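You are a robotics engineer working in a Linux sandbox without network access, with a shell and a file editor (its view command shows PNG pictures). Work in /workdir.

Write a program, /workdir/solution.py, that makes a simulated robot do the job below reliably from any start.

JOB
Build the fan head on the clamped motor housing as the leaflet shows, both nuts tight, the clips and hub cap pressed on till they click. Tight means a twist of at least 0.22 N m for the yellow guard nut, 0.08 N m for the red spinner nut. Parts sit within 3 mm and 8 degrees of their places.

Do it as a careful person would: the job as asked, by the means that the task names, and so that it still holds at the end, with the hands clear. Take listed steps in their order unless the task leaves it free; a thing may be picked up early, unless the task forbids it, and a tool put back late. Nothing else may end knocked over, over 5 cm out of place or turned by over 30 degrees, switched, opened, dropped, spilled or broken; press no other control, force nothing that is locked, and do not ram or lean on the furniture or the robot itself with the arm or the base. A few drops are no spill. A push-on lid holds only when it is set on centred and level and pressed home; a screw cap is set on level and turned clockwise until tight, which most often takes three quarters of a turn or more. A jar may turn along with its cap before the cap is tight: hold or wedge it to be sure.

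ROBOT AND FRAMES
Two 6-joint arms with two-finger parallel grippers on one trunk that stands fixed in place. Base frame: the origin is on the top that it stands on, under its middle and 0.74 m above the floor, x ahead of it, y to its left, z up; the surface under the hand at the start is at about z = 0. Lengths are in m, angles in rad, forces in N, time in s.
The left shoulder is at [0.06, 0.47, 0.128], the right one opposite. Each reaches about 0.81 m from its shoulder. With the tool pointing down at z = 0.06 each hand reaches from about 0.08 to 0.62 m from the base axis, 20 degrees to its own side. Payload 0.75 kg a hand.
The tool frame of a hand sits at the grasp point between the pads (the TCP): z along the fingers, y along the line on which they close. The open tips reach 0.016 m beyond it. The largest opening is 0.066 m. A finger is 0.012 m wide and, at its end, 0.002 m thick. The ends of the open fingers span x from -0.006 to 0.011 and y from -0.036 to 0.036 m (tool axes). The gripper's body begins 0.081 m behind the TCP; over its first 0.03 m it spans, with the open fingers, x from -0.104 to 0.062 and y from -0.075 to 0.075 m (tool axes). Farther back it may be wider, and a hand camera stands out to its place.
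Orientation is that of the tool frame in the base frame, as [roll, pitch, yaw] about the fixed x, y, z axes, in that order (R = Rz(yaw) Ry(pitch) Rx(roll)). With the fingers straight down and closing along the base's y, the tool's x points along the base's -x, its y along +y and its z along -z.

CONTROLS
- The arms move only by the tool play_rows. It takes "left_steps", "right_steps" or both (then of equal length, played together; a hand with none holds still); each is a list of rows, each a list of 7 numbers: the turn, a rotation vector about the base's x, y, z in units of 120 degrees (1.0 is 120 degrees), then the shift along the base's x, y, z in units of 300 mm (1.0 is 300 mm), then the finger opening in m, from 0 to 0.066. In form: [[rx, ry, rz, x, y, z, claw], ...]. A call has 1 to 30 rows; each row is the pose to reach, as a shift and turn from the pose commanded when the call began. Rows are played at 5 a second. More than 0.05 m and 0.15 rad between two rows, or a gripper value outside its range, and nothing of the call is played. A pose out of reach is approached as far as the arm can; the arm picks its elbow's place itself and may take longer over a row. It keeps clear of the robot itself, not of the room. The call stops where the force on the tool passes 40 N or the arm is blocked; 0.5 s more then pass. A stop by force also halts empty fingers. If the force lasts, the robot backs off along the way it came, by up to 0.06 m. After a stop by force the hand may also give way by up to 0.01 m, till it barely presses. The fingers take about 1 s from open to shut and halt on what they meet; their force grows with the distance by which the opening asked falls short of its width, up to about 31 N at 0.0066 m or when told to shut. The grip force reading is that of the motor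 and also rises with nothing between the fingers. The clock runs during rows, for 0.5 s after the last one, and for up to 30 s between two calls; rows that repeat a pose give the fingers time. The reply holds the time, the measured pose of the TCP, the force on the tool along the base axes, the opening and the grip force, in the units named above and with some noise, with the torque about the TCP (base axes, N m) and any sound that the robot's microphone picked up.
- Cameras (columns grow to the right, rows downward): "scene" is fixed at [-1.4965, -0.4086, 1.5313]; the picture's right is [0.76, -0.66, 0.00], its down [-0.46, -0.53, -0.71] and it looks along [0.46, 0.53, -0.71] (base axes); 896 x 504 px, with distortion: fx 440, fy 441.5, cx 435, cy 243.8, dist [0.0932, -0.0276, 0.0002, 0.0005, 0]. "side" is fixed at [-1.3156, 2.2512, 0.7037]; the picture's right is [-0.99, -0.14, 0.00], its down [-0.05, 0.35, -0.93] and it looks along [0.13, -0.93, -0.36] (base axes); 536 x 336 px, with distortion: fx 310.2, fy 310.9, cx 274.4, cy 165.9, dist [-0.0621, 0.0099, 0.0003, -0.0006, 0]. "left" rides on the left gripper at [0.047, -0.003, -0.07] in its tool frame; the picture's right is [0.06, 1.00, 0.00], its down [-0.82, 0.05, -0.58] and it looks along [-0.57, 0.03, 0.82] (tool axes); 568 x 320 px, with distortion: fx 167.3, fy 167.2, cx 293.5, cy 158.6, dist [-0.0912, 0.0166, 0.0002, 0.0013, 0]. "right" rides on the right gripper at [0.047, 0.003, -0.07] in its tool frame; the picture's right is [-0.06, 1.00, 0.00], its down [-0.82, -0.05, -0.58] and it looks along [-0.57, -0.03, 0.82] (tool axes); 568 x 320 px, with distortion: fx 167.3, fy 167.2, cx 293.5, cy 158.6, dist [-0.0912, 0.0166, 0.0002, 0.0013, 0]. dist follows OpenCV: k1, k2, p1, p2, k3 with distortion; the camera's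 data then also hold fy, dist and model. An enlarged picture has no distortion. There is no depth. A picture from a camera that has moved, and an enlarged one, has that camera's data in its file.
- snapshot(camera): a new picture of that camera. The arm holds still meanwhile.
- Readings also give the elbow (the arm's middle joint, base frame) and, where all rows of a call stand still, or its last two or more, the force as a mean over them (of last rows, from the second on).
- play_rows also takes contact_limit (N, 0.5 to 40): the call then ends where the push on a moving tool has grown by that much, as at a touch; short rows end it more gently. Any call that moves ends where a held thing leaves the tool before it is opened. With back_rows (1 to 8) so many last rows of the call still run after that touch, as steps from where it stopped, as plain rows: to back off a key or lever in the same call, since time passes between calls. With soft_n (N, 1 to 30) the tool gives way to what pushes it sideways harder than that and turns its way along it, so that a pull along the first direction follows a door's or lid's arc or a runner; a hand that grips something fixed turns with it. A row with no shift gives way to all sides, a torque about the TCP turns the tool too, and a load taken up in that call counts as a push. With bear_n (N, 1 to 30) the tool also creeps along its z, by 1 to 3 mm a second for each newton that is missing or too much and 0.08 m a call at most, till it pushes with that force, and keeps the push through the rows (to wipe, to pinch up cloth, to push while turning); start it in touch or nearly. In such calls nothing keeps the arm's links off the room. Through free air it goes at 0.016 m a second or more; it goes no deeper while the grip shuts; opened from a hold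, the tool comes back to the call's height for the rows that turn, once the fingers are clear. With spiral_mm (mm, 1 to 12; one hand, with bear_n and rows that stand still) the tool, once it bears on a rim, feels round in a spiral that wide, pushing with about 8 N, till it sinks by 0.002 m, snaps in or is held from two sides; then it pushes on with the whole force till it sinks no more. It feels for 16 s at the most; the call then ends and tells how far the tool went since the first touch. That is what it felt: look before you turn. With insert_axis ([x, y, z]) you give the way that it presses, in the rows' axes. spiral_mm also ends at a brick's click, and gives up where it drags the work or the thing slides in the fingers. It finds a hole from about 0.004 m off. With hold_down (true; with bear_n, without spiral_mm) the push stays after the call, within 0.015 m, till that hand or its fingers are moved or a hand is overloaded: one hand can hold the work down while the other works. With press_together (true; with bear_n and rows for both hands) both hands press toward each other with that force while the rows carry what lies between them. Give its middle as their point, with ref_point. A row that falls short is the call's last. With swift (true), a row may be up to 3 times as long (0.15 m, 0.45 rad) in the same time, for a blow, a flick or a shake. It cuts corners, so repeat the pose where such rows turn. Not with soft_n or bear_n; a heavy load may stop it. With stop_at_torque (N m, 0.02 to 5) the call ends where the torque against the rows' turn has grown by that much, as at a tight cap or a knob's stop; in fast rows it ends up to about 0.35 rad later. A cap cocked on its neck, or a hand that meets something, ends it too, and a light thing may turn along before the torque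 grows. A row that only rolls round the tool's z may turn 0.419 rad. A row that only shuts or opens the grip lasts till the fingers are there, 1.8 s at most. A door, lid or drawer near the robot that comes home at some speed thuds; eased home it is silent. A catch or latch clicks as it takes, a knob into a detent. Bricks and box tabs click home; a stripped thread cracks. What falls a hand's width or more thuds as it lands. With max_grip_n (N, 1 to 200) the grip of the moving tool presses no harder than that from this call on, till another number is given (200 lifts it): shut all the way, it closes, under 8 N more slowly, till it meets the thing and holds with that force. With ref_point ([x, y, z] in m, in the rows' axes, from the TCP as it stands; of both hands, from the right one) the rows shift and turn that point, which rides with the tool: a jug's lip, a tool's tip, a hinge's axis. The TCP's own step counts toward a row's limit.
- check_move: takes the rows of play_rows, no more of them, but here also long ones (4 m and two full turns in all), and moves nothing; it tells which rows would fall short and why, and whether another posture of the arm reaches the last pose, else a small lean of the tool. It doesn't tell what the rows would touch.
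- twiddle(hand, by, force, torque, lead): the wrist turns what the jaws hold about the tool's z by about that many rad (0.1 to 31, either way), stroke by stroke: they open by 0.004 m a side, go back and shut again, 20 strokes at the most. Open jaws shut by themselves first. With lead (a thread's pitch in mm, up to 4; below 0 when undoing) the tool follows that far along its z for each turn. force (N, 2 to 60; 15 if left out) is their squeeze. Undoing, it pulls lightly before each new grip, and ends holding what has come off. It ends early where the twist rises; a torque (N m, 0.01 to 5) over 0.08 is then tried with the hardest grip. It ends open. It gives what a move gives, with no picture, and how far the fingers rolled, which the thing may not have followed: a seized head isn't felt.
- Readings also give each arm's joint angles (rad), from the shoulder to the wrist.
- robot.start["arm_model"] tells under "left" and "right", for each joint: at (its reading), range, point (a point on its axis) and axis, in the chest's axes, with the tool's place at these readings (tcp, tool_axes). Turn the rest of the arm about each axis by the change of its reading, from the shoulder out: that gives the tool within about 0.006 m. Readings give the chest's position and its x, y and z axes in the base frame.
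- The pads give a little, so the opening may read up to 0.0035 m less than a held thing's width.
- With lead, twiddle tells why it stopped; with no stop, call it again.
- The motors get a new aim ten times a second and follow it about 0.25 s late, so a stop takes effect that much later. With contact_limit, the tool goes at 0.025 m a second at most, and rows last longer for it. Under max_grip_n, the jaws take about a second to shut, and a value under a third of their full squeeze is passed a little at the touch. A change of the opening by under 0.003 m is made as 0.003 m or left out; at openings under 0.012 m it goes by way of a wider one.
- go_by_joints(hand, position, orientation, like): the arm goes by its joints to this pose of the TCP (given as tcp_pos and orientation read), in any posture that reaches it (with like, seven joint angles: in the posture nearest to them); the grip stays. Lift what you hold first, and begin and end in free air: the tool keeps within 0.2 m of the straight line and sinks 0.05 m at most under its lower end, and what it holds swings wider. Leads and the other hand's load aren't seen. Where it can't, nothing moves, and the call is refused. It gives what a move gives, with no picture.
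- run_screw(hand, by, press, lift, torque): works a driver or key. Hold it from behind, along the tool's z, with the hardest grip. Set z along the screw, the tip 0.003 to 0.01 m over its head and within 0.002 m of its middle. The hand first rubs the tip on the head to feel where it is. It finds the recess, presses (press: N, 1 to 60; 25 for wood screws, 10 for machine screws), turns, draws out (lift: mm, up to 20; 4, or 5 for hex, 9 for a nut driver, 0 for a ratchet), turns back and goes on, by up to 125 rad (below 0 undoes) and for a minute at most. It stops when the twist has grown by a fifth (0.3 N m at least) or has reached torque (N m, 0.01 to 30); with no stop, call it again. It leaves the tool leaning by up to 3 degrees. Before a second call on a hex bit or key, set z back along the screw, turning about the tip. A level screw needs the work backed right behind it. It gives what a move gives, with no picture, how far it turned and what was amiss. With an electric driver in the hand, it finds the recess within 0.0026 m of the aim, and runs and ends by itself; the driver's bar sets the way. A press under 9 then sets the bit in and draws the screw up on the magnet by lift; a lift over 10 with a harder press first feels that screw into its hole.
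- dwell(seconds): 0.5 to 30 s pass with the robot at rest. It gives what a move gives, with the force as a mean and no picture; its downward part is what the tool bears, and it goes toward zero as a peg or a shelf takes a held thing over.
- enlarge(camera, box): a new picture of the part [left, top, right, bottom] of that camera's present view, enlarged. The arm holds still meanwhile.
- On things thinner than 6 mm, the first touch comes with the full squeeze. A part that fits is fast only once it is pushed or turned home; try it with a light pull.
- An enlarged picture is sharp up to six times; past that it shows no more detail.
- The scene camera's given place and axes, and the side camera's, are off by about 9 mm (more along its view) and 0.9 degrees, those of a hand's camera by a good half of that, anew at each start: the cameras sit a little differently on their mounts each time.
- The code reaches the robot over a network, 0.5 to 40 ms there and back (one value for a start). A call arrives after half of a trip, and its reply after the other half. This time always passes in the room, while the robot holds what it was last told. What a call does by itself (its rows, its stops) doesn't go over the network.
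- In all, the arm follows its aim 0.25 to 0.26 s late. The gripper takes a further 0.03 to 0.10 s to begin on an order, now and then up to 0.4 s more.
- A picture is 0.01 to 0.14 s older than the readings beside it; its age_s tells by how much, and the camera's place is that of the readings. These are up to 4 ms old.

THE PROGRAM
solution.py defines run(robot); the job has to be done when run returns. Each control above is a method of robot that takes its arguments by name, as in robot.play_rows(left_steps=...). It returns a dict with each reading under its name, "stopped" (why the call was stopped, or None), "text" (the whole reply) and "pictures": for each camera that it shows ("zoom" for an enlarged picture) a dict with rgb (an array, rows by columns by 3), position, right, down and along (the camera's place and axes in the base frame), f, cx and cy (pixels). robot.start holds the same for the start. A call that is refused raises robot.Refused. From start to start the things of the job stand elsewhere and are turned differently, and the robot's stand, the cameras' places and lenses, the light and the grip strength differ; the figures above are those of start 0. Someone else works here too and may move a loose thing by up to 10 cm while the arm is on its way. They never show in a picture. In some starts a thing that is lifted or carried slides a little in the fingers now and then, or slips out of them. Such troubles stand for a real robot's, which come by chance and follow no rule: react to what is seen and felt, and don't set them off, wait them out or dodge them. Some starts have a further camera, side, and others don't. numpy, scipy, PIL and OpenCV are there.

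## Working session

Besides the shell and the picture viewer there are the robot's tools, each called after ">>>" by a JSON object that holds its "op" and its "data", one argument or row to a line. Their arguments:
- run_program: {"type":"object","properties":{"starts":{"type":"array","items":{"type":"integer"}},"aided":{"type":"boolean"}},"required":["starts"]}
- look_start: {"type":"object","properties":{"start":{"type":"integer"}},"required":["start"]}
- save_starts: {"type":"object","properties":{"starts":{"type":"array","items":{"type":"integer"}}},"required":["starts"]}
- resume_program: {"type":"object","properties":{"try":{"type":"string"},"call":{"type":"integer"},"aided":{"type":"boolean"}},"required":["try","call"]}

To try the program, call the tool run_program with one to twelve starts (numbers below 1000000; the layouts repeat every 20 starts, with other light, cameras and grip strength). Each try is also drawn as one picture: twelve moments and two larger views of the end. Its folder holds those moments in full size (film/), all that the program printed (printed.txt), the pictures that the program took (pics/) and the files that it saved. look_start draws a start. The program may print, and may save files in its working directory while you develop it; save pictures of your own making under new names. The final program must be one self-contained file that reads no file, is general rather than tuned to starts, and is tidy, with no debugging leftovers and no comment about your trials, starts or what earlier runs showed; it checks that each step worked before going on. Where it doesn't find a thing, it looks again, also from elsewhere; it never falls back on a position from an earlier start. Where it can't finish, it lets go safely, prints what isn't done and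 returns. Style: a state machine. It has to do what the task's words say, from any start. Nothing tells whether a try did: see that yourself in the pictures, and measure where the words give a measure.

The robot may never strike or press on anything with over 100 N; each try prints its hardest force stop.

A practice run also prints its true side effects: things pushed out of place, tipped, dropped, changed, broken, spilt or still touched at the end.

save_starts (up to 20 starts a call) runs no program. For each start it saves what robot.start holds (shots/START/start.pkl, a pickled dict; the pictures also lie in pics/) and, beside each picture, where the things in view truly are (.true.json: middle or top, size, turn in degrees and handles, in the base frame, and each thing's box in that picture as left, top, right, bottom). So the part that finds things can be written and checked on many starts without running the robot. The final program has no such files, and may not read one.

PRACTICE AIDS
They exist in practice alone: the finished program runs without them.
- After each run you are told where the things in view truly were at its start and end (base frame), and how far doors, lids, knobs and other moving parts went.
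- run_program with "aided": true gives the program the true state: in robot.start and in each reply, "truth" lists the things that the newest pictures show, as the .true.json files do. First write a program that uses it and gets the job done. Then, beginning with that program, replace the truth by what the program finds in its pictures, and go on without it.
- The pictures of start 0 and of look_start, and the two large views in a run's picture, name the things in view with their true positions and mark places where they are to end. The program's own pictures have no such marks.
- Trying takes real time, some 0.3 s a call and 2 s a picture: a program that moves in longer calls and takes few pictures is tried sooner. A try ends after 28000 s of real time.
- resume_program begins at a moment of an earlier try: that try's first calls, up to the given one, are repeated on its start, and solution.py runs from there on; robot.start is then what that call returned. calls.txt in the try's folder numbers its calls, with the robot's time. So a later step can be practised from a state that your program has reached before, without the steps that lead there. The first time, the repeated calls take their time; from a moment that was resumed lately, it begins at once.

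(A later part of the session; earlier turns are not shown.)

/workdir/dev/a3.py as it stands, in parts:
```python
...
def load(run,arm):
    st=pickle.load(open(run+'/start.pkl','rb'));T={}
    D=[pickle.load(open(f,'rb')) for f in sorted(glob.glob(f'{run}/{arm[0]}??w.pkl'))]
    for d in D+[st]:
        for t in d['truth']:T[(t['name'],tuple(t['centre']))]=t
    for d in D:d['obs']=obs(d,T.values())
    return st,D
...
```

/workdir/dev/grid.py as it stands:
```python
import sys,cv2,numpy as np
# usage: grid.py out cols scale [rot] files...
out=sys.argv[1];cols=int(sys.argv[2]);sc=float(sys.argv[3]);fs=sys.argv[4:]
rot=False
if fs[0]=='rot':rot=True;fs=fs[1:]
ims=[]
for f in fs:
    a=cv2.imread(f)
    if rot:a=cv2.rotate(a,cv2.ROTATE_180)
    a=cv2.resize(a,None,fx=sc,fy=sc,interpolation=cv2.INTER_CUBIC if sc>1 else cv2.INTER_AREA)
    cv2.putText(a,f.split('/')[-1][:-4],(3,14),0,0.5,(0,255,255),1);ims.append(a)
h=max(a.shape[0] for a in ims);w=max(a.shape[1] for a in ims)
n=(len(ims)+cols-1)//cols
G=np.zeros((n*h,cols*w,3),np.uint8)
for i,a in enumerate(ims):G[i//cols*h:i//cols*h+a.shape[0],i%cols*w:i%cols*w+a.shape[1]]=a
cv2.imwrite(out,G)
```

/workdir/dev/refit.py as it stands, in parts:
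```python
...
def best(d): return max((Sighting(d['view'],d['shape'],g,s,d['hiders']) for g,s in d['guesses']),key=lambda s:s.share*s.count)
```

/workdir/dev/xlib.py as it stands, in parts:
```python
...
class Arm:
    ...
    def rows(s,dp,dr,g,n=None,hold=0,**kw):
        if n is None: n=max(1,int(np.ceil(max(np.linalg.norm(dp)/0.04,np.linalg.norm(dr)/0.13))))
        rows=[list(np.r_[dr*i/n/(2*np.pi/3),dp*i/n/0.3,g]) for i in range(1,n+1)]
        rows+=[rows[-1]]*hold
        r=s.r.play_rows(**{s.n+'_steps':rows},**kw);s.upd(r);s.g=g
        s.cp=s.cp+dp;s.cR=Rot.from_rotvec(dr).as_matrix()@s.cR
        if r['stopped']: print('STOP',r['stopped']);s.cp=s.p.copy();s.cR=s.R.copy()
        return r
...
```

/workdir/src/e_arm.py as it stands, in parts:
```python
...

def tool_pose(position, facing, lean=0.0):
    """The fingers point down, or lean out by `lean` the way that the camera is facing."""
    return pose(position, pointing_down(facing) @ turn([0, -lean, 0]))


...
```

```bash
cd /workdir; cat > dev/endpics.py <<'E'
import sys,json,glob,numpy as np,cv2
# usage: endpics.py out run start:x:y ...   last close-ups of the four clips, the red nut and the hub cap
out,run=sys.argv[1:3]; rows=[]
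for a in sys.argv[3:]:
    s,x,y=a.split(':'); c=np.array([float(x),float(y),0])
    js=sorted(glob.glob(f'runs/{run}_start{s}/pics/*_zoom.json'),key=lambda p:int(p.split('/')[-1].split('_')[0]))
    targets=[(c+[i*.076,j*.076,.112],None) for i in(1,-1) for j in(1,-1)]+[(c+[0,0,.124],'red'),(c+[0,0,.148],None)]
    row=[]
    for t,kind in targets:
        for p in js[::-1]:
            d=json.load(open(p)); v=t-d['position']
            ray=np.array(d['along'])+np.array(d['right'])*(284-d['cx'])/d['f']+np.array(d['down'])*(160-d['cy'])/d['f']; ray/=np.linalg.norm(ray)
            if np.linalg.norm(v)<.15 and np.linalg.norm(v-ray*(v@ray))<.018:
                im=cv2.imread(p[:-4]+'png')
                if kind=='red':
                    b,g,r=im.astype(int).transpose(2,0,1)
                    if d['f']<450 or ((r>1.9*g)&(r>1.9*b)&(r>60)).mean()<.04: continue
                im=cv2.resize(im[:,84:484],(280,224),interpolation=cv2.INTER_AREA)
                cv2.putText(im,f"{s} {p.split('/')[-1][:3]}",(3,14),0,.5,(0,255,255),1); row.append(im); break
        else: row.append(np.zeros((224,280,3),np.uint8))
    rows.append(np.hstack(row))
cv2.imwrite(out,np.vstack(rows))
E
python3 dev/endpics.py /tmp/e.jpg 059 180:0.26:-0.02 182:0.36:-0.02 183:0.31:0.03 184:0.31:0.03 185:0.26:0.03 187:0.31:-0.02
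```

```text
(no output)
```

View /tmp/e.jpg

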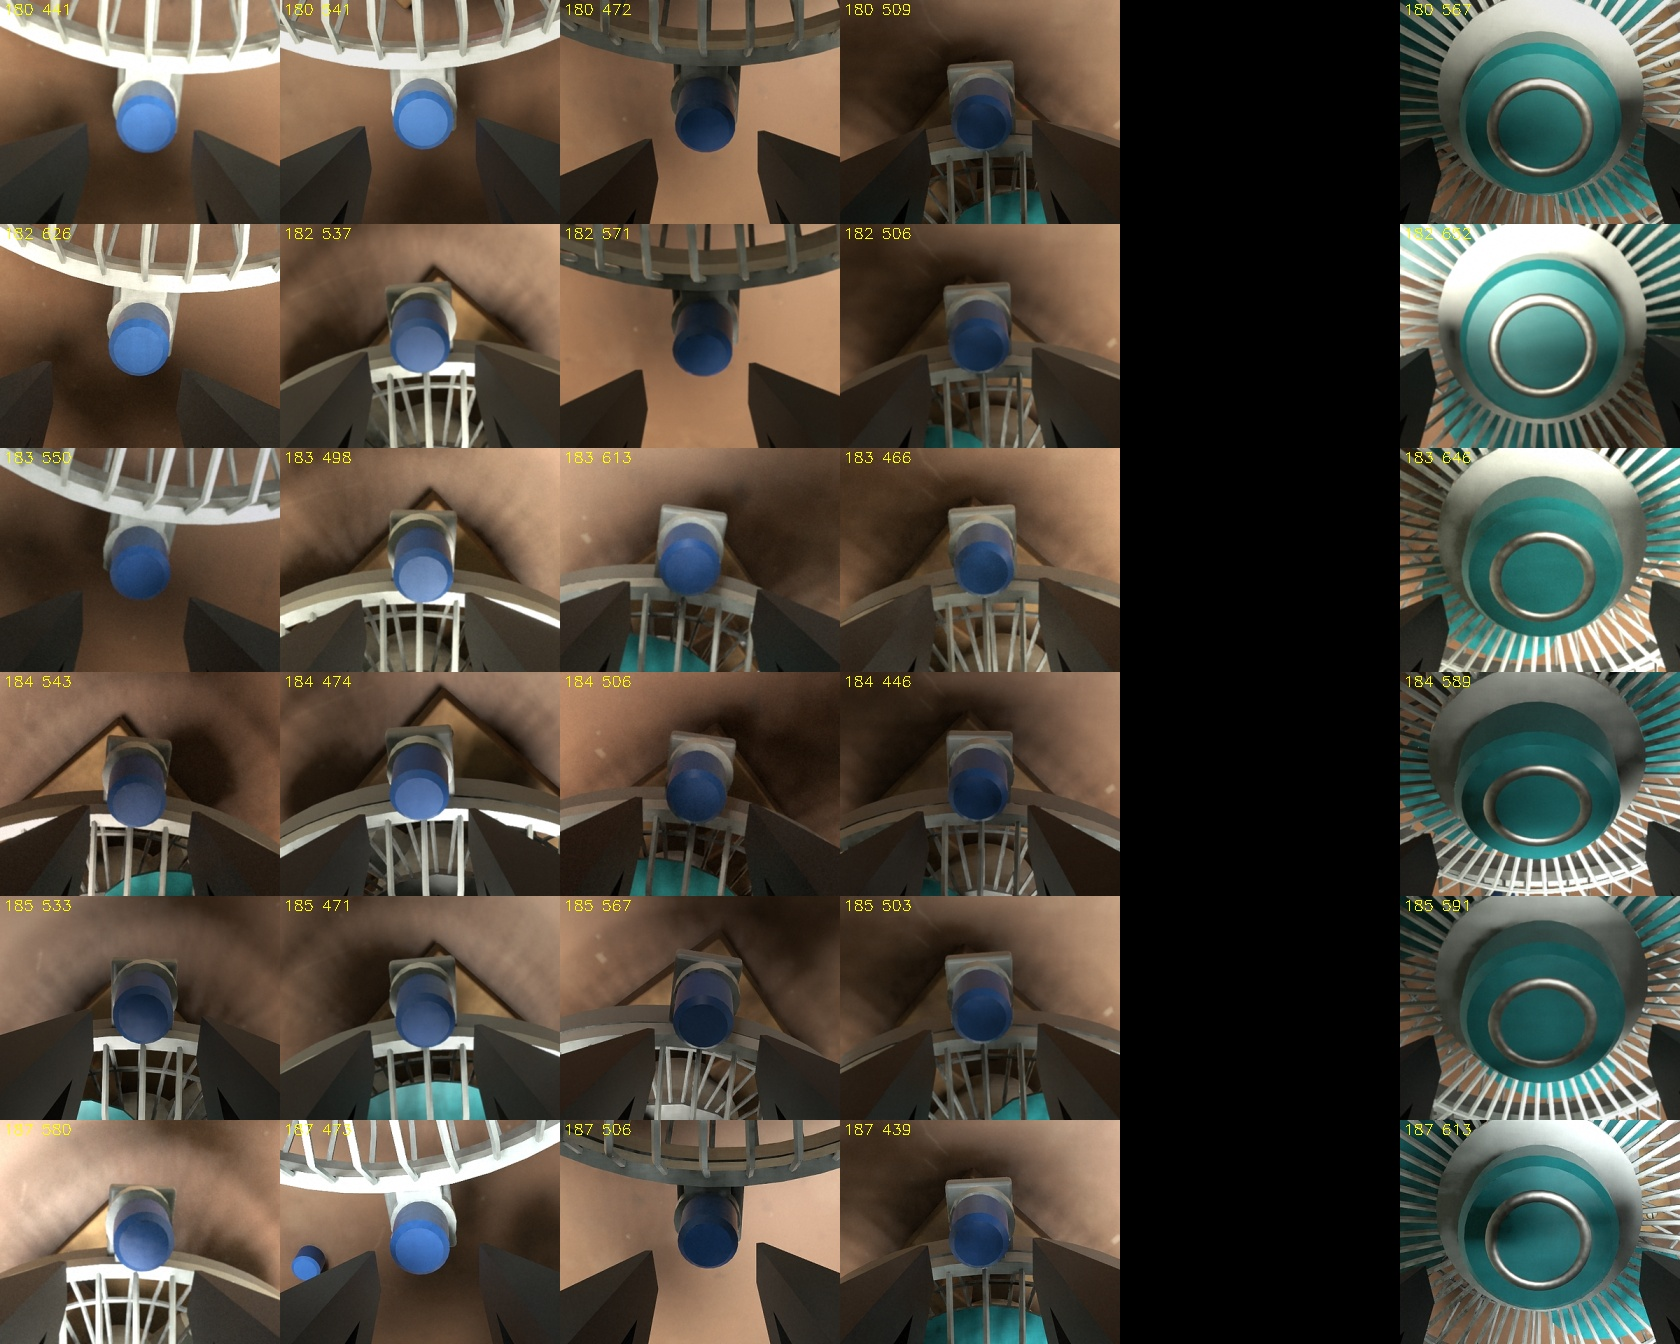

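```bash
cd /workdir; python3 - <<'E'
import json,glob,numpy as np,cv2
row=[]
for s,x,y in((180,.26,-.02),(183,.31,.03),(184,.31,.03),(185,.26,.03)):
    js=sorted(glob.glob(f'runs/059_start{s}/pics/*_zoom.json'),key=lambda p:int(p.split('/')[-1].split('_')[0]))
    t=np.array([x,y,.124]); best=None
    for p in js:
        d=json.load(open(p)); v=t-d['position']
        ray=np.array(d['along'])+np.array(d['right'])*(284-d['cx'])/d['f']+np.array(d['down'])*(160-d['cy'])/d['f']; ray/=np.linalg.norm(ray)
        if np.linalg.norm(v)<.15 and np.linalg.norm(v-ray*(v@ray))<.025:
            im=cv2.imread(p[:-4]+'png'); b,g,r=im[110:210,234:334].astype(int).transpose(2,0,1)
            if ((r>1.5*g)&(r>1.5*b)).mean()>.3: best=(p,im)
    im=best[1].copy(); cv2.putText(im,f"{s} {best[0].split('/')[-1][:3]}",(3,14),0,.5,(0,255,255),1); row.append(im)
cv2.imwrite('/tmp/e.jpg',np.vstack([np.hstack(row[:2]),np.hstack(row[2:])]))
E
grep -n "Thread(\|class Thread" -A0 src/b_shapes.py; sed -n '/^class Thread/,/^$/p' src/b_shapes.py
```

```text
142:class Thread:
--
346:    fit = Fit(0.0738, 0.0119, clear=0.0517, rest=0.008, thread=Thread(0.0025, 0.15, 0.3, 0.42))
--
392:    fit = Fit(0.0203, 0.0095, rest=0.0053, thread=Thread(0.00125, 0.08, 0.13, 0.2))
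class Thread:
    """A nut's pitch, and the twists as the wrist reads them: that end its run, that will do, and that is aimed at."""
Traceback (most recent call last):
  File "<stdin>", line 12, in <module>
TypeError: 'NoneType' object is not subscriptable
```

View /tmp/e.jpg

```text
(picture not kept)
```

```bash
cd /workdir; python3 - <<'E'
import json,glob,numpy as np,cv2
rows=[]
for s,x,y in((180,.26,-.02),(183,.31,.03),(184,.31,.03),(185,.26,.03)):
    js=sorted(glob.glob(f'runs/059_start{s}/pics/*_zoom.json'),key=lambda p:int(p.split('/')[-1].split('_')[0]))
    t=np.array([x,y,.124]); hits=[]
    for p in js:
        d=json.load(open(p)); v=t-d['position']
        if np.linalg.norm(v)<.14:
            im=cv2.imread(p[:-4]+'png'); b,g,r=im.astype(int).transpose(2,0,1)
            hits.append((int(p.split('/')[-1].split('_')[0]),round(float(((r>1.5*g)&(r>1.5*b)&(abs(g-b)<0.15*r)).mean()),3)))
    print(s,[h for h in hits if 200<h[0]<440])
E
```

```text
180 [(203, 0.001), (205, 0.001), (206, 0.001), (261, 0.0), (273, 0.0), (275, 0.001), (276, 0.001), (287, 0.0), (301, 0.011), (303, 0.009), (304, 0.014), (376, 0.014), (398, 0.0), (416, 0.0), (419, 0.0), (422, 0.0), (423, 0.0)]
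183 [(232, 0.003), (246, 0.0), (248, 0.0), (249, 0.0), (260, 0.001), (292, 0.012), (294, 0.011), (295, 0.017), (300, 0.011), (301, 0.017), (382, 0.012), (421, 0.0)]
184 [(246, 0.001), (258, 0.002), (260, 0.002), (261, 0.002), (275, 0.001), (309, 0.018), (311, 0.016), (312, 0.02), (384, 0.015), (406, 0.001)]
185 [(236, 0.0), (238, 0.0), (239, 0.0), (287, 0.0), (300, 0.0), (302, 0.0), (303, 0.0), (313, 0.0), (325, 0.01), (327, 0.011), (328, 0.019), (333, 0.011), (334, 0.019), (405, 0.011), (428, 0.001)]
```

```bash
cd /workdir; python3 dev/grid.py /tmp/e2.jpg 2 1.3 runs/059_start180/pics/376_zoom.png runs/059_start183/pics/382_zoom.png runs/059_start184/pics/384_zoom.png runs/059_start185/pics/405_zoom.png
```

```text
(no output)
```

View /tmp/e2.jpg

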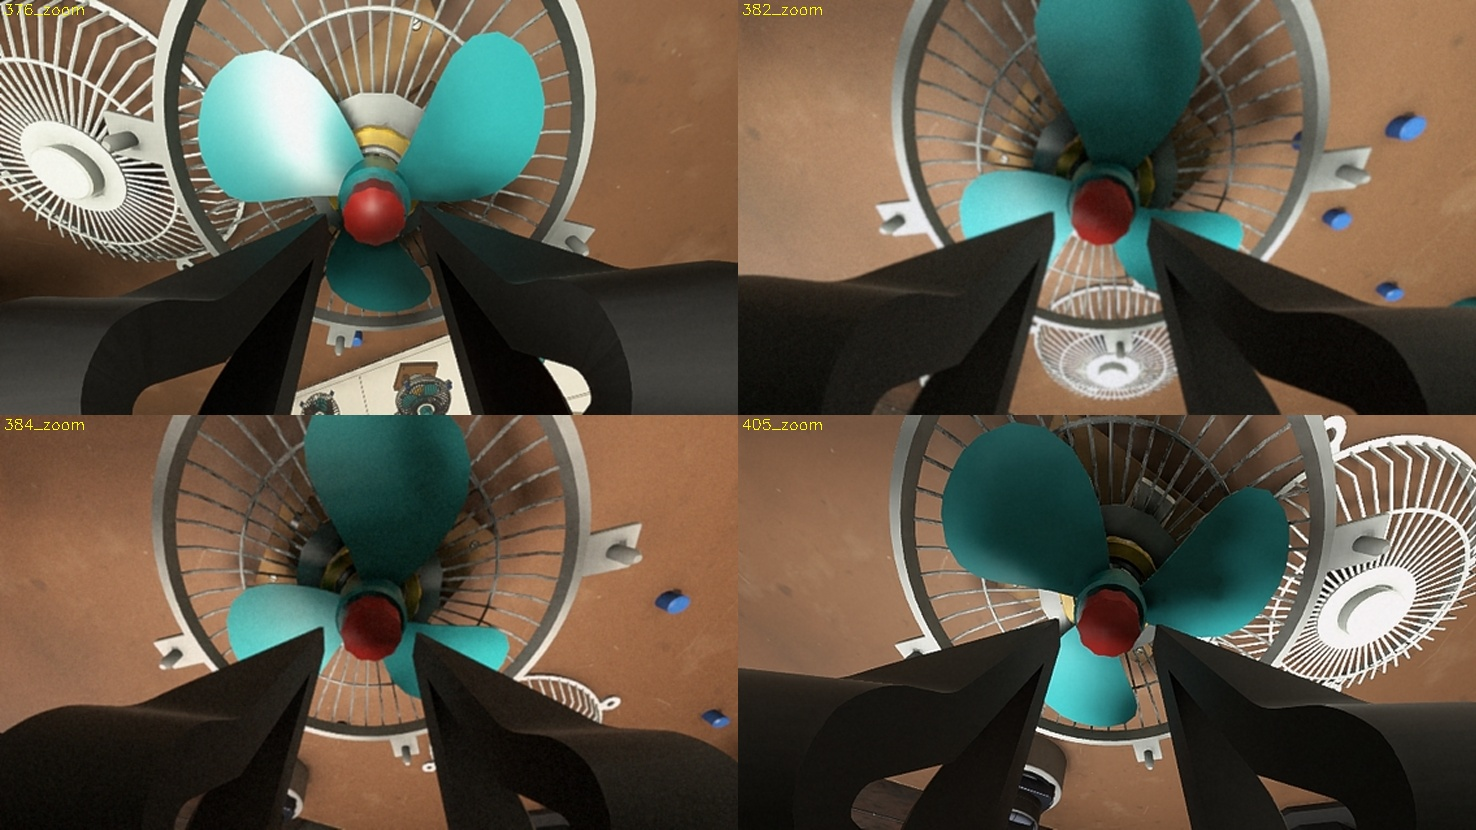

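>>> {"op": "run_program", "data": {
  "starts": [190,191,192,193,194,195,196,197]
}}

```text
start 190: the program ran to its end; ended at 883 s after 485 calls; force stops 0; side effects: none; picture: runs/060_start190/film.png
truly, at the start (base frame, m): fan motor middle [0.49, -0.003, 0.039], turned 136.0 degrees; grey rear guard middle [0.244, 0.22, 0.022], turned -79.0 degrees; teal rotor middle [0.561, 0.224, 0.01], turned -83.0 degrees; white front guard middle [0.325, -0.198, 0.026], turned -79.0 degrees; yellow guard nut middle [0.516, 0.405, 0.007], turned 178.0 degrees; red spinner nut middle [0.438, 0.169, 0.008], turned 23.0 degrees; teal hub cap middle [0.483, -0.331, 0.007], turned 8.0 degrees; blue guard clip middle [0.173, 0.058, 0.007], turned 81.0 degrees; blue guard clip middle [0.474, -0.182, 0.007], turned -64.0 degrees; blue guard clip middle [0.414, 0.083, 0.007], turned -3.0 degrees; leaflet middle [0.634, -0.09, 0.133], turned -90.0 degrees
truly, at the end (base frame, m): fan motor middle [0.31, 0.029, 0.087], turned 86.0 degrees; grey rear guard middle [0.31, 0.029, 0.092], turned -90.0 degrees; teal rotor middle [0.302, 0.03, 0.106], turned -148.0 degrees; white front guard middle [0.309, 0.028, 0.127], turned -90.0 degrees; yellow guard nut middle [0.31, 0.03, 0.081], turned 127.0 degrees; red spinner nut middle [0.31, 0.029, 0.124], turned -85.0 degrees; teal hub cap middle [0.309, 0.028, 0.148], turned 50.0 degrees; blue guard clip middle [0.386, 0.105, 0.112], turned -37.0 degrees; blue guard clip middle [0.385, -0.047, 0.112], turned 72.0 degrees; blue guard clip middle [0.234, 0.105, 0.112], turned -10.0 degrees
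approach: the blue guard clip is not where it was
The fan head is built.

start 191: the program ran to its end; ended at 1010 s after 568 calls; force stops 0; side effects: none; picture: runs/060_start191/film.png
truly, at the start (base frame, m): fan motor middle [0.53, -0.084, 0.039], turned 143.0 degrees; grey rear guard middle [0.279, 0.212, 0.022], turned -10.0 degrees; teal rotor middle [0.584, 0.239, 0.01], turned 63.0 degrees; white front guard middle [0.365, -0.201, 0.026], turned 3.0 degrees; yellow guard nut middle [0.541, 0.427, 0.007], turned 150.0 degrees; red spinner nut middle [0.547, -0.003, 0.008], turned 67.0 degrees; teal hub cap middle [0.53, -0.405, 0.007], turned -147.0 degrees; blue guard clip middle [0.515, 0.089, 0.007], turned -123.0 degrees; blue guard clip middle [0.459, -0.33, 0.007], turned 117.0 degrees; blue guard clip middle [0.464, 0.031, 0.007], turned -170.0 degrees; blue guard clip middle [0.283, -0.333, 0.007], turned 106.0 degrees; leaflet middle [0.685, -0.085, 0.133], turned -90.0 degrees
truly, at the end (base frame, m): fan motor middle [0.36, -0.02, 0.087], turned 86.0 degrees; grey rear guard middle [0.36, -0.02, 0.092], turned 1.0 degrees; teal rotor middle [0.366, -0.024, 0.106], turned 8.0 degrees; white front guard middle [0.36, -0.02, 0.127], turned 1.0 degrees; yellow guard nut middle [0.36, -0.02, 0.081], turned 1.0 degrees; red spinner nut middle [0.36, -0.02, 0.124], turned 36.0 degrees; teal hub cap middle [0.36, -0.02, 0.148], turned -100.0 degrees; blue guard clip middle [0.434, 0.057, 0.112], turned -159.0 degrees; blue guard clip middle [0.437, -0.094, 0.112], turned -138.0 degrees; blue guard clip middle [0.282, 0.054, 0.112], turned -156.0 degrees
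verify: the blue guard clip is not home
approach: the blue guard clip is not where it was
The fan head is built.

start 192: the program ran to its end; ended at 947 s after 527 calls; force stops 0; side effects: none; picture: runs/060_start192/film.png
truly, at the start (base frame, m): fan motor middle [0.454, -0.064, 0.039], turned 60.0 degrees; grey rear guard middle [0.209, 0.134, 0.022], turned 171.0 degrees; teal rotor middle [0.519, 0.248, 0.01], turned 62.0 degrees; white front guard middle [0.178, -0.19, 0.026], turned -99.0 degrees; yellow guard nut middle [0.317, 0.325, 0.007], turned 152.0 degrees; red spinner nut middle [0.484, 0.097, 0.008], turned 134.0 degrees; teal hub cap middle [0.434, -0.24, 0.007], turned -138.0 degrees; blue guard clip middle [0.382, -0.305, 0.007], turned 130.0 degrees; blue guard clip middle [0.21, -0.406, 0.007], turned 113.0 degrees; blue guard clip middle [0.367, -0.23, 0.007], turned 87.0 degrees; blue guard clip middle [0.431, 0.07, 0.007], turned -72.0 degrees; leaflet middle [0.634, -0.14, 0.133], turned -90.0 degrees
truly, at the end (base frame, m): fan motor middle [0.31, -0.02, 0.087], turned 86.0 degrees; grey rear guard middle [0.31, -0.019, 0.092], turned -180.0 degrees; teal rotor middle [0.304, -0.014, 0.106], turned 176.0 degrees; white front guard middle [0.309, -0.019, 0.127], turned 0.0 degrees; yellow guard nut middle [0.31, -0.02, 0.081], turned 109.0 degrees; red spinner nut middle [0.31, -0.02, 0.124], turned 26.0 degrees; teal hub cap middle [0.309, -0.019, 0.148], turned -108.0 degrees; blue guard clip middle [0.385, -0.095, 0.112], turned -113.0 degrees; blue guard clip middle [0.234, -0.095, 0.112], turned 110.0 degrees; blue guard clip middle [0.385, 0.057, 0.112], turned -73.0 degrees; leaflet middle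 [0.634, -0.14, 0.133], turned -90.0 degrees
verify: the blue guard clip is not home
The fan head is built.

start 193: the program ran to its end; ended at 937 s after 517 calls; force stops 0; side effects: none; picture: runs/060_start193/film.png
truly, at the start (base frame, m): fan motor middle [0.304, -0.118, 0.039], turned -56.0 degrees; grey rear guard middle [0.109, 0.214, 0.022], turned -65.0 degrees; teal rotor middle [0.349, 0.25, 0.01], turned 87.0 degrees; white front guard middle [0.006, -0.2, 0.026], turned -131.0 degrees; yellow guard nut middle [0.251, 0.41, 0.007], turned -136.0 degrees; red spinner nut middle [0.321, -0.169, 0.008], turned 176.0 degrees; teal hub cap middle [0.235, -0.299, 0.007], turned 8.0 degrees; blue guard clip middle [0.353, -0.085, 0.007], turned 151.0 degrees; blue guard clip middle [0.309, -0.273, 0.007], turned -129.0 degrees; blue guard clip middle [0.311, -0.319, 0.007], turned 171.0 degrees; leaflet middle [0.484, -0.14, 0.133], turned -90.0 degrees
truly, at the end (base frame, m): fan motor middle [0.16, -0.021, 0.087], turned -94.0 degrees; grey rear guard middle [0.16, -0.02, 0.092], turned -1.0 degrees; teal rotor middle [0.168, -0.021, 0.106], turned 39.0 degrees; white front guard middle [0.161, -0.019, 0.127], turned 179.0 degrees; yellow guard nut middle [0.16, -0.02, 0.081], turned 160.0 degrees; red spinner nut middle [0.16, -0.021, 0.124], turned -115.0 degrees; teal hub cap middle [0.161, -0.019, 0.148], turned 38.0 degrees; blue guard clip middle [0.086, 0.057, 0.112], turned 33.0 degrees; blue guard clip middle [0.235, -0.096, 0.112], turned -69.0 degrees; blue guard clip middle [0.084, -0.094, 0.112], turned 15.0 degrees; leaflet middle [0.484, -0.14, 0.133], turned -90.0 degrees
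approach: the red spinner nut is not where it was
The fan head is built.

start 194: the program ran to its end; ended at 961 s after 535 calls; force stops 0; side effects: none; picture: runs/060_start194/film.png
truly, at the start (base frame, m): fan motor middle [0.611, 0.182, 0.039], turned -144.0 degrees; grey rear guard middle [0.272, 0.248, 0.022], turned -103.0 degrees; teal rotor middle [0.519, 0.405, 0.01], turned 73.0 degrees; white front guard middle [0.257, -0.195, 0.026], turned -70.0 degrees; yellow guard nut middle [0.486, 0.045, 0.007], turned -117.0 degrees; red spinner nut middle [0.465, -0.227, 0.008], turned -83.0 degrees; teal hub cap middle [0.441, -0.441, 0.007], turned -30.0 degrees; blue guard clip middle [0.419, -0.331, 0.007], turned -46.0 degrees; blue guard clip middle [0.494, -0.282, 0.007], turned -28.0 degrees; blue guard clip middle [0.555, -0.299, 0.007], turned -82.0 degrees; blue guard clip middle [0.344, -0.365, 0.007], turned -33.0 degrees; leaflet middle [0.681, -0.149, 0.133], turned -91.0 degrees
truly, at the end (base frame, m): fan motor middle [0.36, -0.02, 0.087], turned -94.0 degrees; grey rear guard middle [0.36, -0.02, 0.092], turned -179.0 degrees; teal rotor middle [0.366, -0.024, 0.106], turned 3.0 degrees; white front guard middle [0.359, -0.021, 0.127], turned -89.0 degrees; yellow guard nut middle [0.36, -0.02, 0.081], turned 1.0 degrees; red spinner nut middle [0.36, -0.02, 0.124], turned -46.0 degrees; teal hub cap middle [0.359, -0.021, 0.148], turned 30.0 degrees; blue guard clip middle [0.437, -0.094, 0.112], turned 63.0 degrees; blue guard clip middle [0.286, -0.098, 0.112], turned -4.0 degrees
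approach: the yellow guard nut is not where it was
verify: the blue guard clip is not home
The fan head is built.

start 195: the program ran to its end; ended at 970 s after 533 calls; force stops 0; side effects: none; picture: runs/060_start195/film.png
truly, at the start (base frame, m): fan motor middle [0.455, 0.017, 0.039], turned -98.0 degrees; grey rear guard middle [0.238, 0.252, 0.022], turned 21.0 degrees; teal rotor middle [0.512, 0.233, 0.01], turned 71.0 degrees; white front guard middle [0.211, -0.185, 0.026], turned -74.0 degrees; yellow guard nut middle [0.368, 0.429, 0.007], turned -18.0 degrees; red spinner nut middle [0.404, -0.281, 0.008], turned -86.0 degrees; teal hub cap middle [0.332, -0.424, 0.007], turned 49.0 degrees; blue guard clip middle [0.385, 0.072, 0.007], turned 11.0 degrees; blue guard clip middle [0.428, -0.099, 0.007], turned 23.0 degrees; blue guard clip middle [0.387, 0.163, 0.007], turned 178.0 degrees; blue guard clip middle [0.408, -0.234, 0.007], turned 24.0 degrees; leaflet middle [0.634, -0.09, 0.133], turned -90.0 degrees
truly, at the end (base frame, m): fan motor middle [0.31, 0.03, 0.087], turned -94.0 degrees; grey rear guard middle [0.31, 0.03, 0.092], turned 90.0 degrees; teal rotor middle [0.318, 0.029, 0.106], turned 33.0 degrees; white front guard middle [0.309, 0.029, 0.127], turned 0.0 degrees; yellow guard nut middle [0.31, 0.03, 0.081], turned -80.0 degrees; red spinner nut middle [0.31, 0.03, 0.124], turned 105.0 degrees; teal hub cap middle [0.309, 0.029, 0.148], turned 65.0 degrees; blue guard clip middle [0.233, 0.105, 0.112], turned -23.0 degrees; blue guard clip middle [0.386, -0.045, 0.112], turned 25.0 degrees; blue guard clip middle [0.385, 0.106, 0.112], turned 158.0 degrees
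approach: the blue guard clip is not where it was
verify: the blue guard clip is not home
The fan head is built.

start 196: the program ran to its end; ended at 976 s after 552 calls; force stops 0; side effects: none; picture: runs/060_start196/film.png
truly, at the start (base frame, m): fan motor middle [0.364, 0.306, 0.039], turned -113.0 degrees; grey rear guard middle [0.203, 0.284, 0.022], turned -77.0 degrees; teal rotor middle [0.448, 0.178, 0.01], turned -70.0 degrees; white front guard middle [0.232, -0.223, 0.026], turned 17.0 degrees; yellow guard nut middle [0.477, 0.382, 0.007], turned 138.0 degrees; red spinner nut middle [0.418, -0.018, 0.008], turned 141.0 degrees; teal hub cap middle [0.434, -0.318, 0.007], turned 43.0 degrees; blue guard clip middle [0.276, 0.084, 0.007], turned 78.0 degrees; blue guard clip middle [0.38, -0.178, 0.007], turned -15.0 degrees; blue guard clip middle [0.352, -0.015, 0.007], turned -147.0 degrees; blue guard clip middle [0.233, -0.409, 0.007], turned -91.0 degrees; leaflet middle [0.584, -0.14, 0.133], turned -90.0 degrees
truly, at the end (base frame, m): fan motor middle [0.26, -0.02, 0.087], turned -94.0 degrees; grey rear guard middle [0.26, -0.02, 0.092], turned -180.0 degrees; teal rotor middle [0.255, -0.025, 0.106], turned -96.0 degrees; white front guard middle [0.26, -0.021, 0.127], turned 0.0 degrees; yellow guard nut middle [0.26, -0.02, 0.081], turned 71.0 degrees; red spinner nut middle [0.26, -0.02, 0.124], turned 46.0 degrees; teal hub cap middle [0.26, -0.021, 0.148], turned 12.0 degrees; blue guard clip middle [0.185, 0.055, 0.112], turned 47.0 degrees; blue guard clip middle [0.185, -0.096, 0.112], turned 68.0 degrees; blue guard clip middle [0.336, 0.055, 0.112], turned -111.0 degrees; blue guard clip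 middle [0.336, -0.096, 0.112], turned -115.0 degrees; leaflet middle [0.584, -0.14, 0.133], turned -90.0 degrees
The fan head is built.

start 197: the program ran to its end; ended at 922 s after 507 calls; force stops 0; side effects: none; picture: runs/060_start197/film.png
truly, at the start (base frame, m): fan motor middle [0.394, -0.029, 0.039], turned -106.0 degrees; grey rear guard middle [0.203, 0.115, 0.022], turned -156.0 degrees; teal rotor middle [0.508, 0.133, 0.01], turned 172.0 degrees; white front guard middle [0.055, -0.208, 0.026], turned -88.0 degrees; yellow guard nut middle [0.334, 0.302, 0.007], turned -2.0 degrees; red spinner nut middle [0.372, -0.206, 0.008], turned -132.0 degrees; teal hub cap middle [0.207, -0.488, 0.007], turned -36.0 degrees; blue guard clip middle [0.253, -0.161, 0.007], turned 133.0 degrees; blue guard clip middle [0.389, -0.098, 0.007], turned 3.0 degrees; blue guard clip middle [0.343, -0.395, 0.007], turned 148.0 degrees; blue guard clip middle [0.193, -0.339, 0.007], turned 84.0 degrees; leaflet middle [0.534, -0.19, 0.133], turned -90.0 degrees
truly, at the end (base frame, m): fan motor middle [0.21, -0.07, 0.087], turned -94.0 degrees; grey rear guard middle [0.211, -0.07, 0.092], turned -90.0 degrees; teal rotor middle [0.214, -0.064, 0.106], turned 96.0 degrees; white front guard middle [0.211, -0.069, 0.127], turned -90.0 degrees; yellow guard nut middle [0.21, -0.07, 0.081], turned 58.0 degrees; red spinner nut middle [0.21, -0.07, 0.124], turned -152.0 degrees; teal hub cap middle [0.211, -0.069, 0.148], turned 37.0 degrees; blue guard clip middle [0.287, 0.005, 0.112], turned -94.0 degrees; blue guard clip middle [0.286, -0.146, 0.112], turned 136.0 degrees; blue guard clip middle [0.134, -0.145, 0.112],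 turned 177.0 degrees; blue guard clip middle [0.136, 0.006, 0.112], turned -160.0 degrees; leaflet middle [0.534, -0.19, 0.133], turned -90.0 degrees
The fan head is built.
```

```bash
cd /workdir; python3 dev/endpics.py /tmp/e3.jpg 060 190:0.31:0.03 191:0.36:-0.02 192:0.31:-0.02 193:0.16:-0.02 194:0.36:-0.02 195:0.31:0.03; python3 -c "
import cv2; a=cv2.imread('/tmp/e3.jpg'); cv2.imwrite('/tmp/e3.jpg',a[:,:1120])"; cmp solution.py runs/060_start197/solution.py && cmp solution.py runs/059_start178/solution.py && echo "file unchanged"; cat runs/059_start*/printed.txt runs/060_start*/printed.txt | sed -E 's/the (white front guard|teal hub cap|blue guard clip|grey rear guard|red spinner nut|yellow guard nut) is not where/the PART is not where/' | sort | uniq -c; grep -l "not home" runs/059_start*/printed.txt runs/060_start*/printed.txt | wc -l; grep -l "not where" runs/059_start*/printed.txt runs/060_start*/printed.txt | wc -l
```

```text
file unchanged
     20 The fan head is built.
     10 approach: the PART is not where it was
     15 verify: the blue guard clip is not home
12
10
```

View /tmp/e3.jpg

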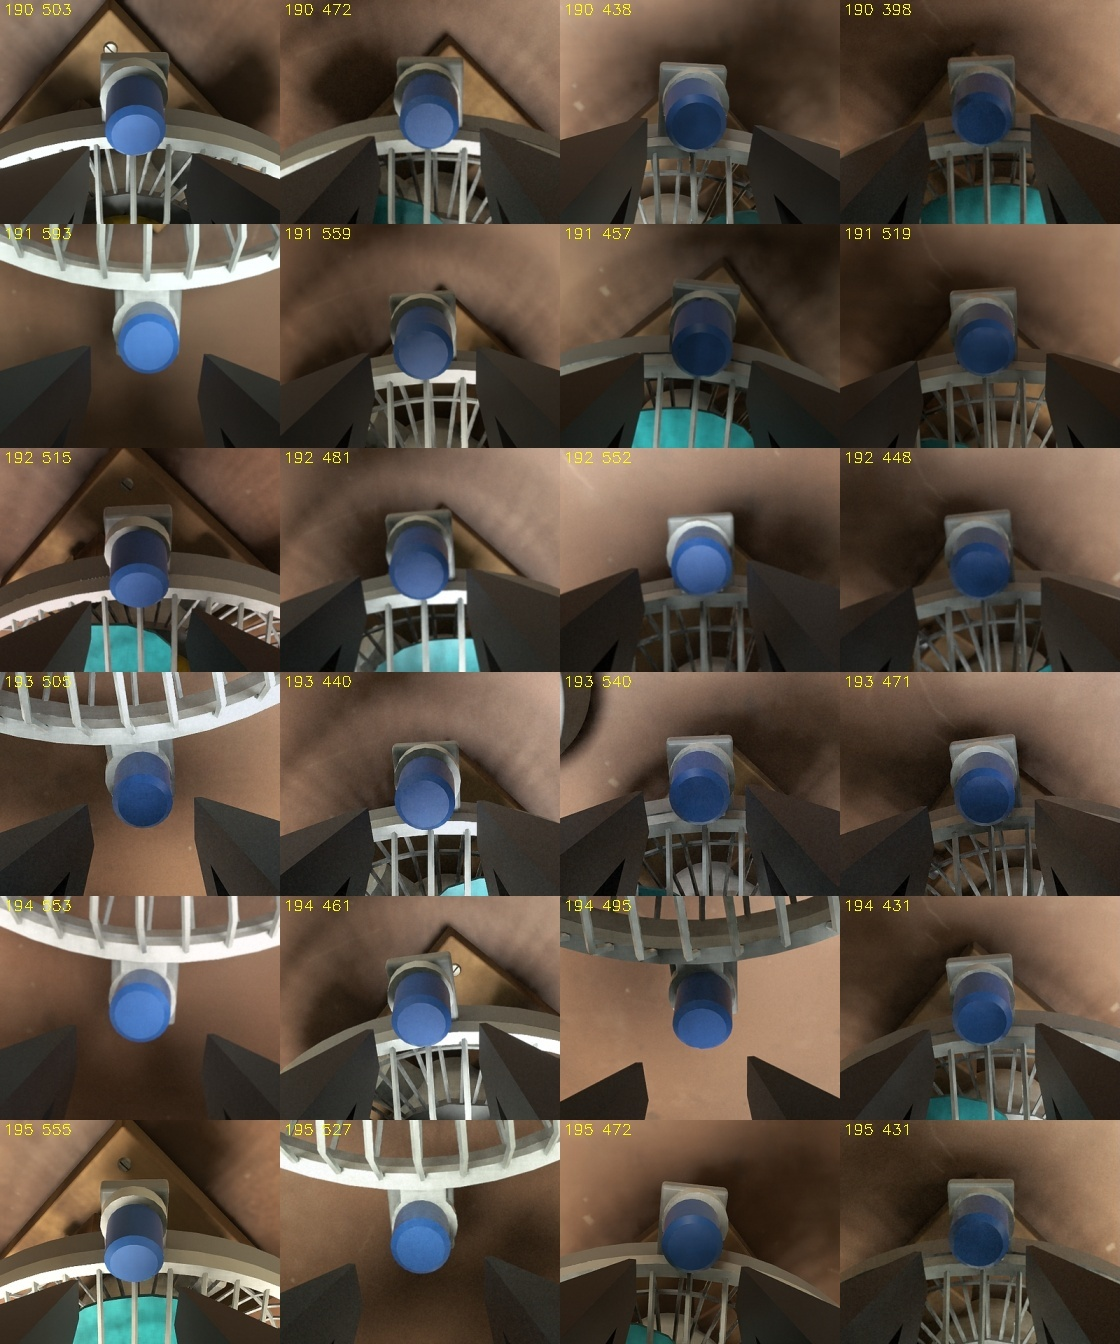

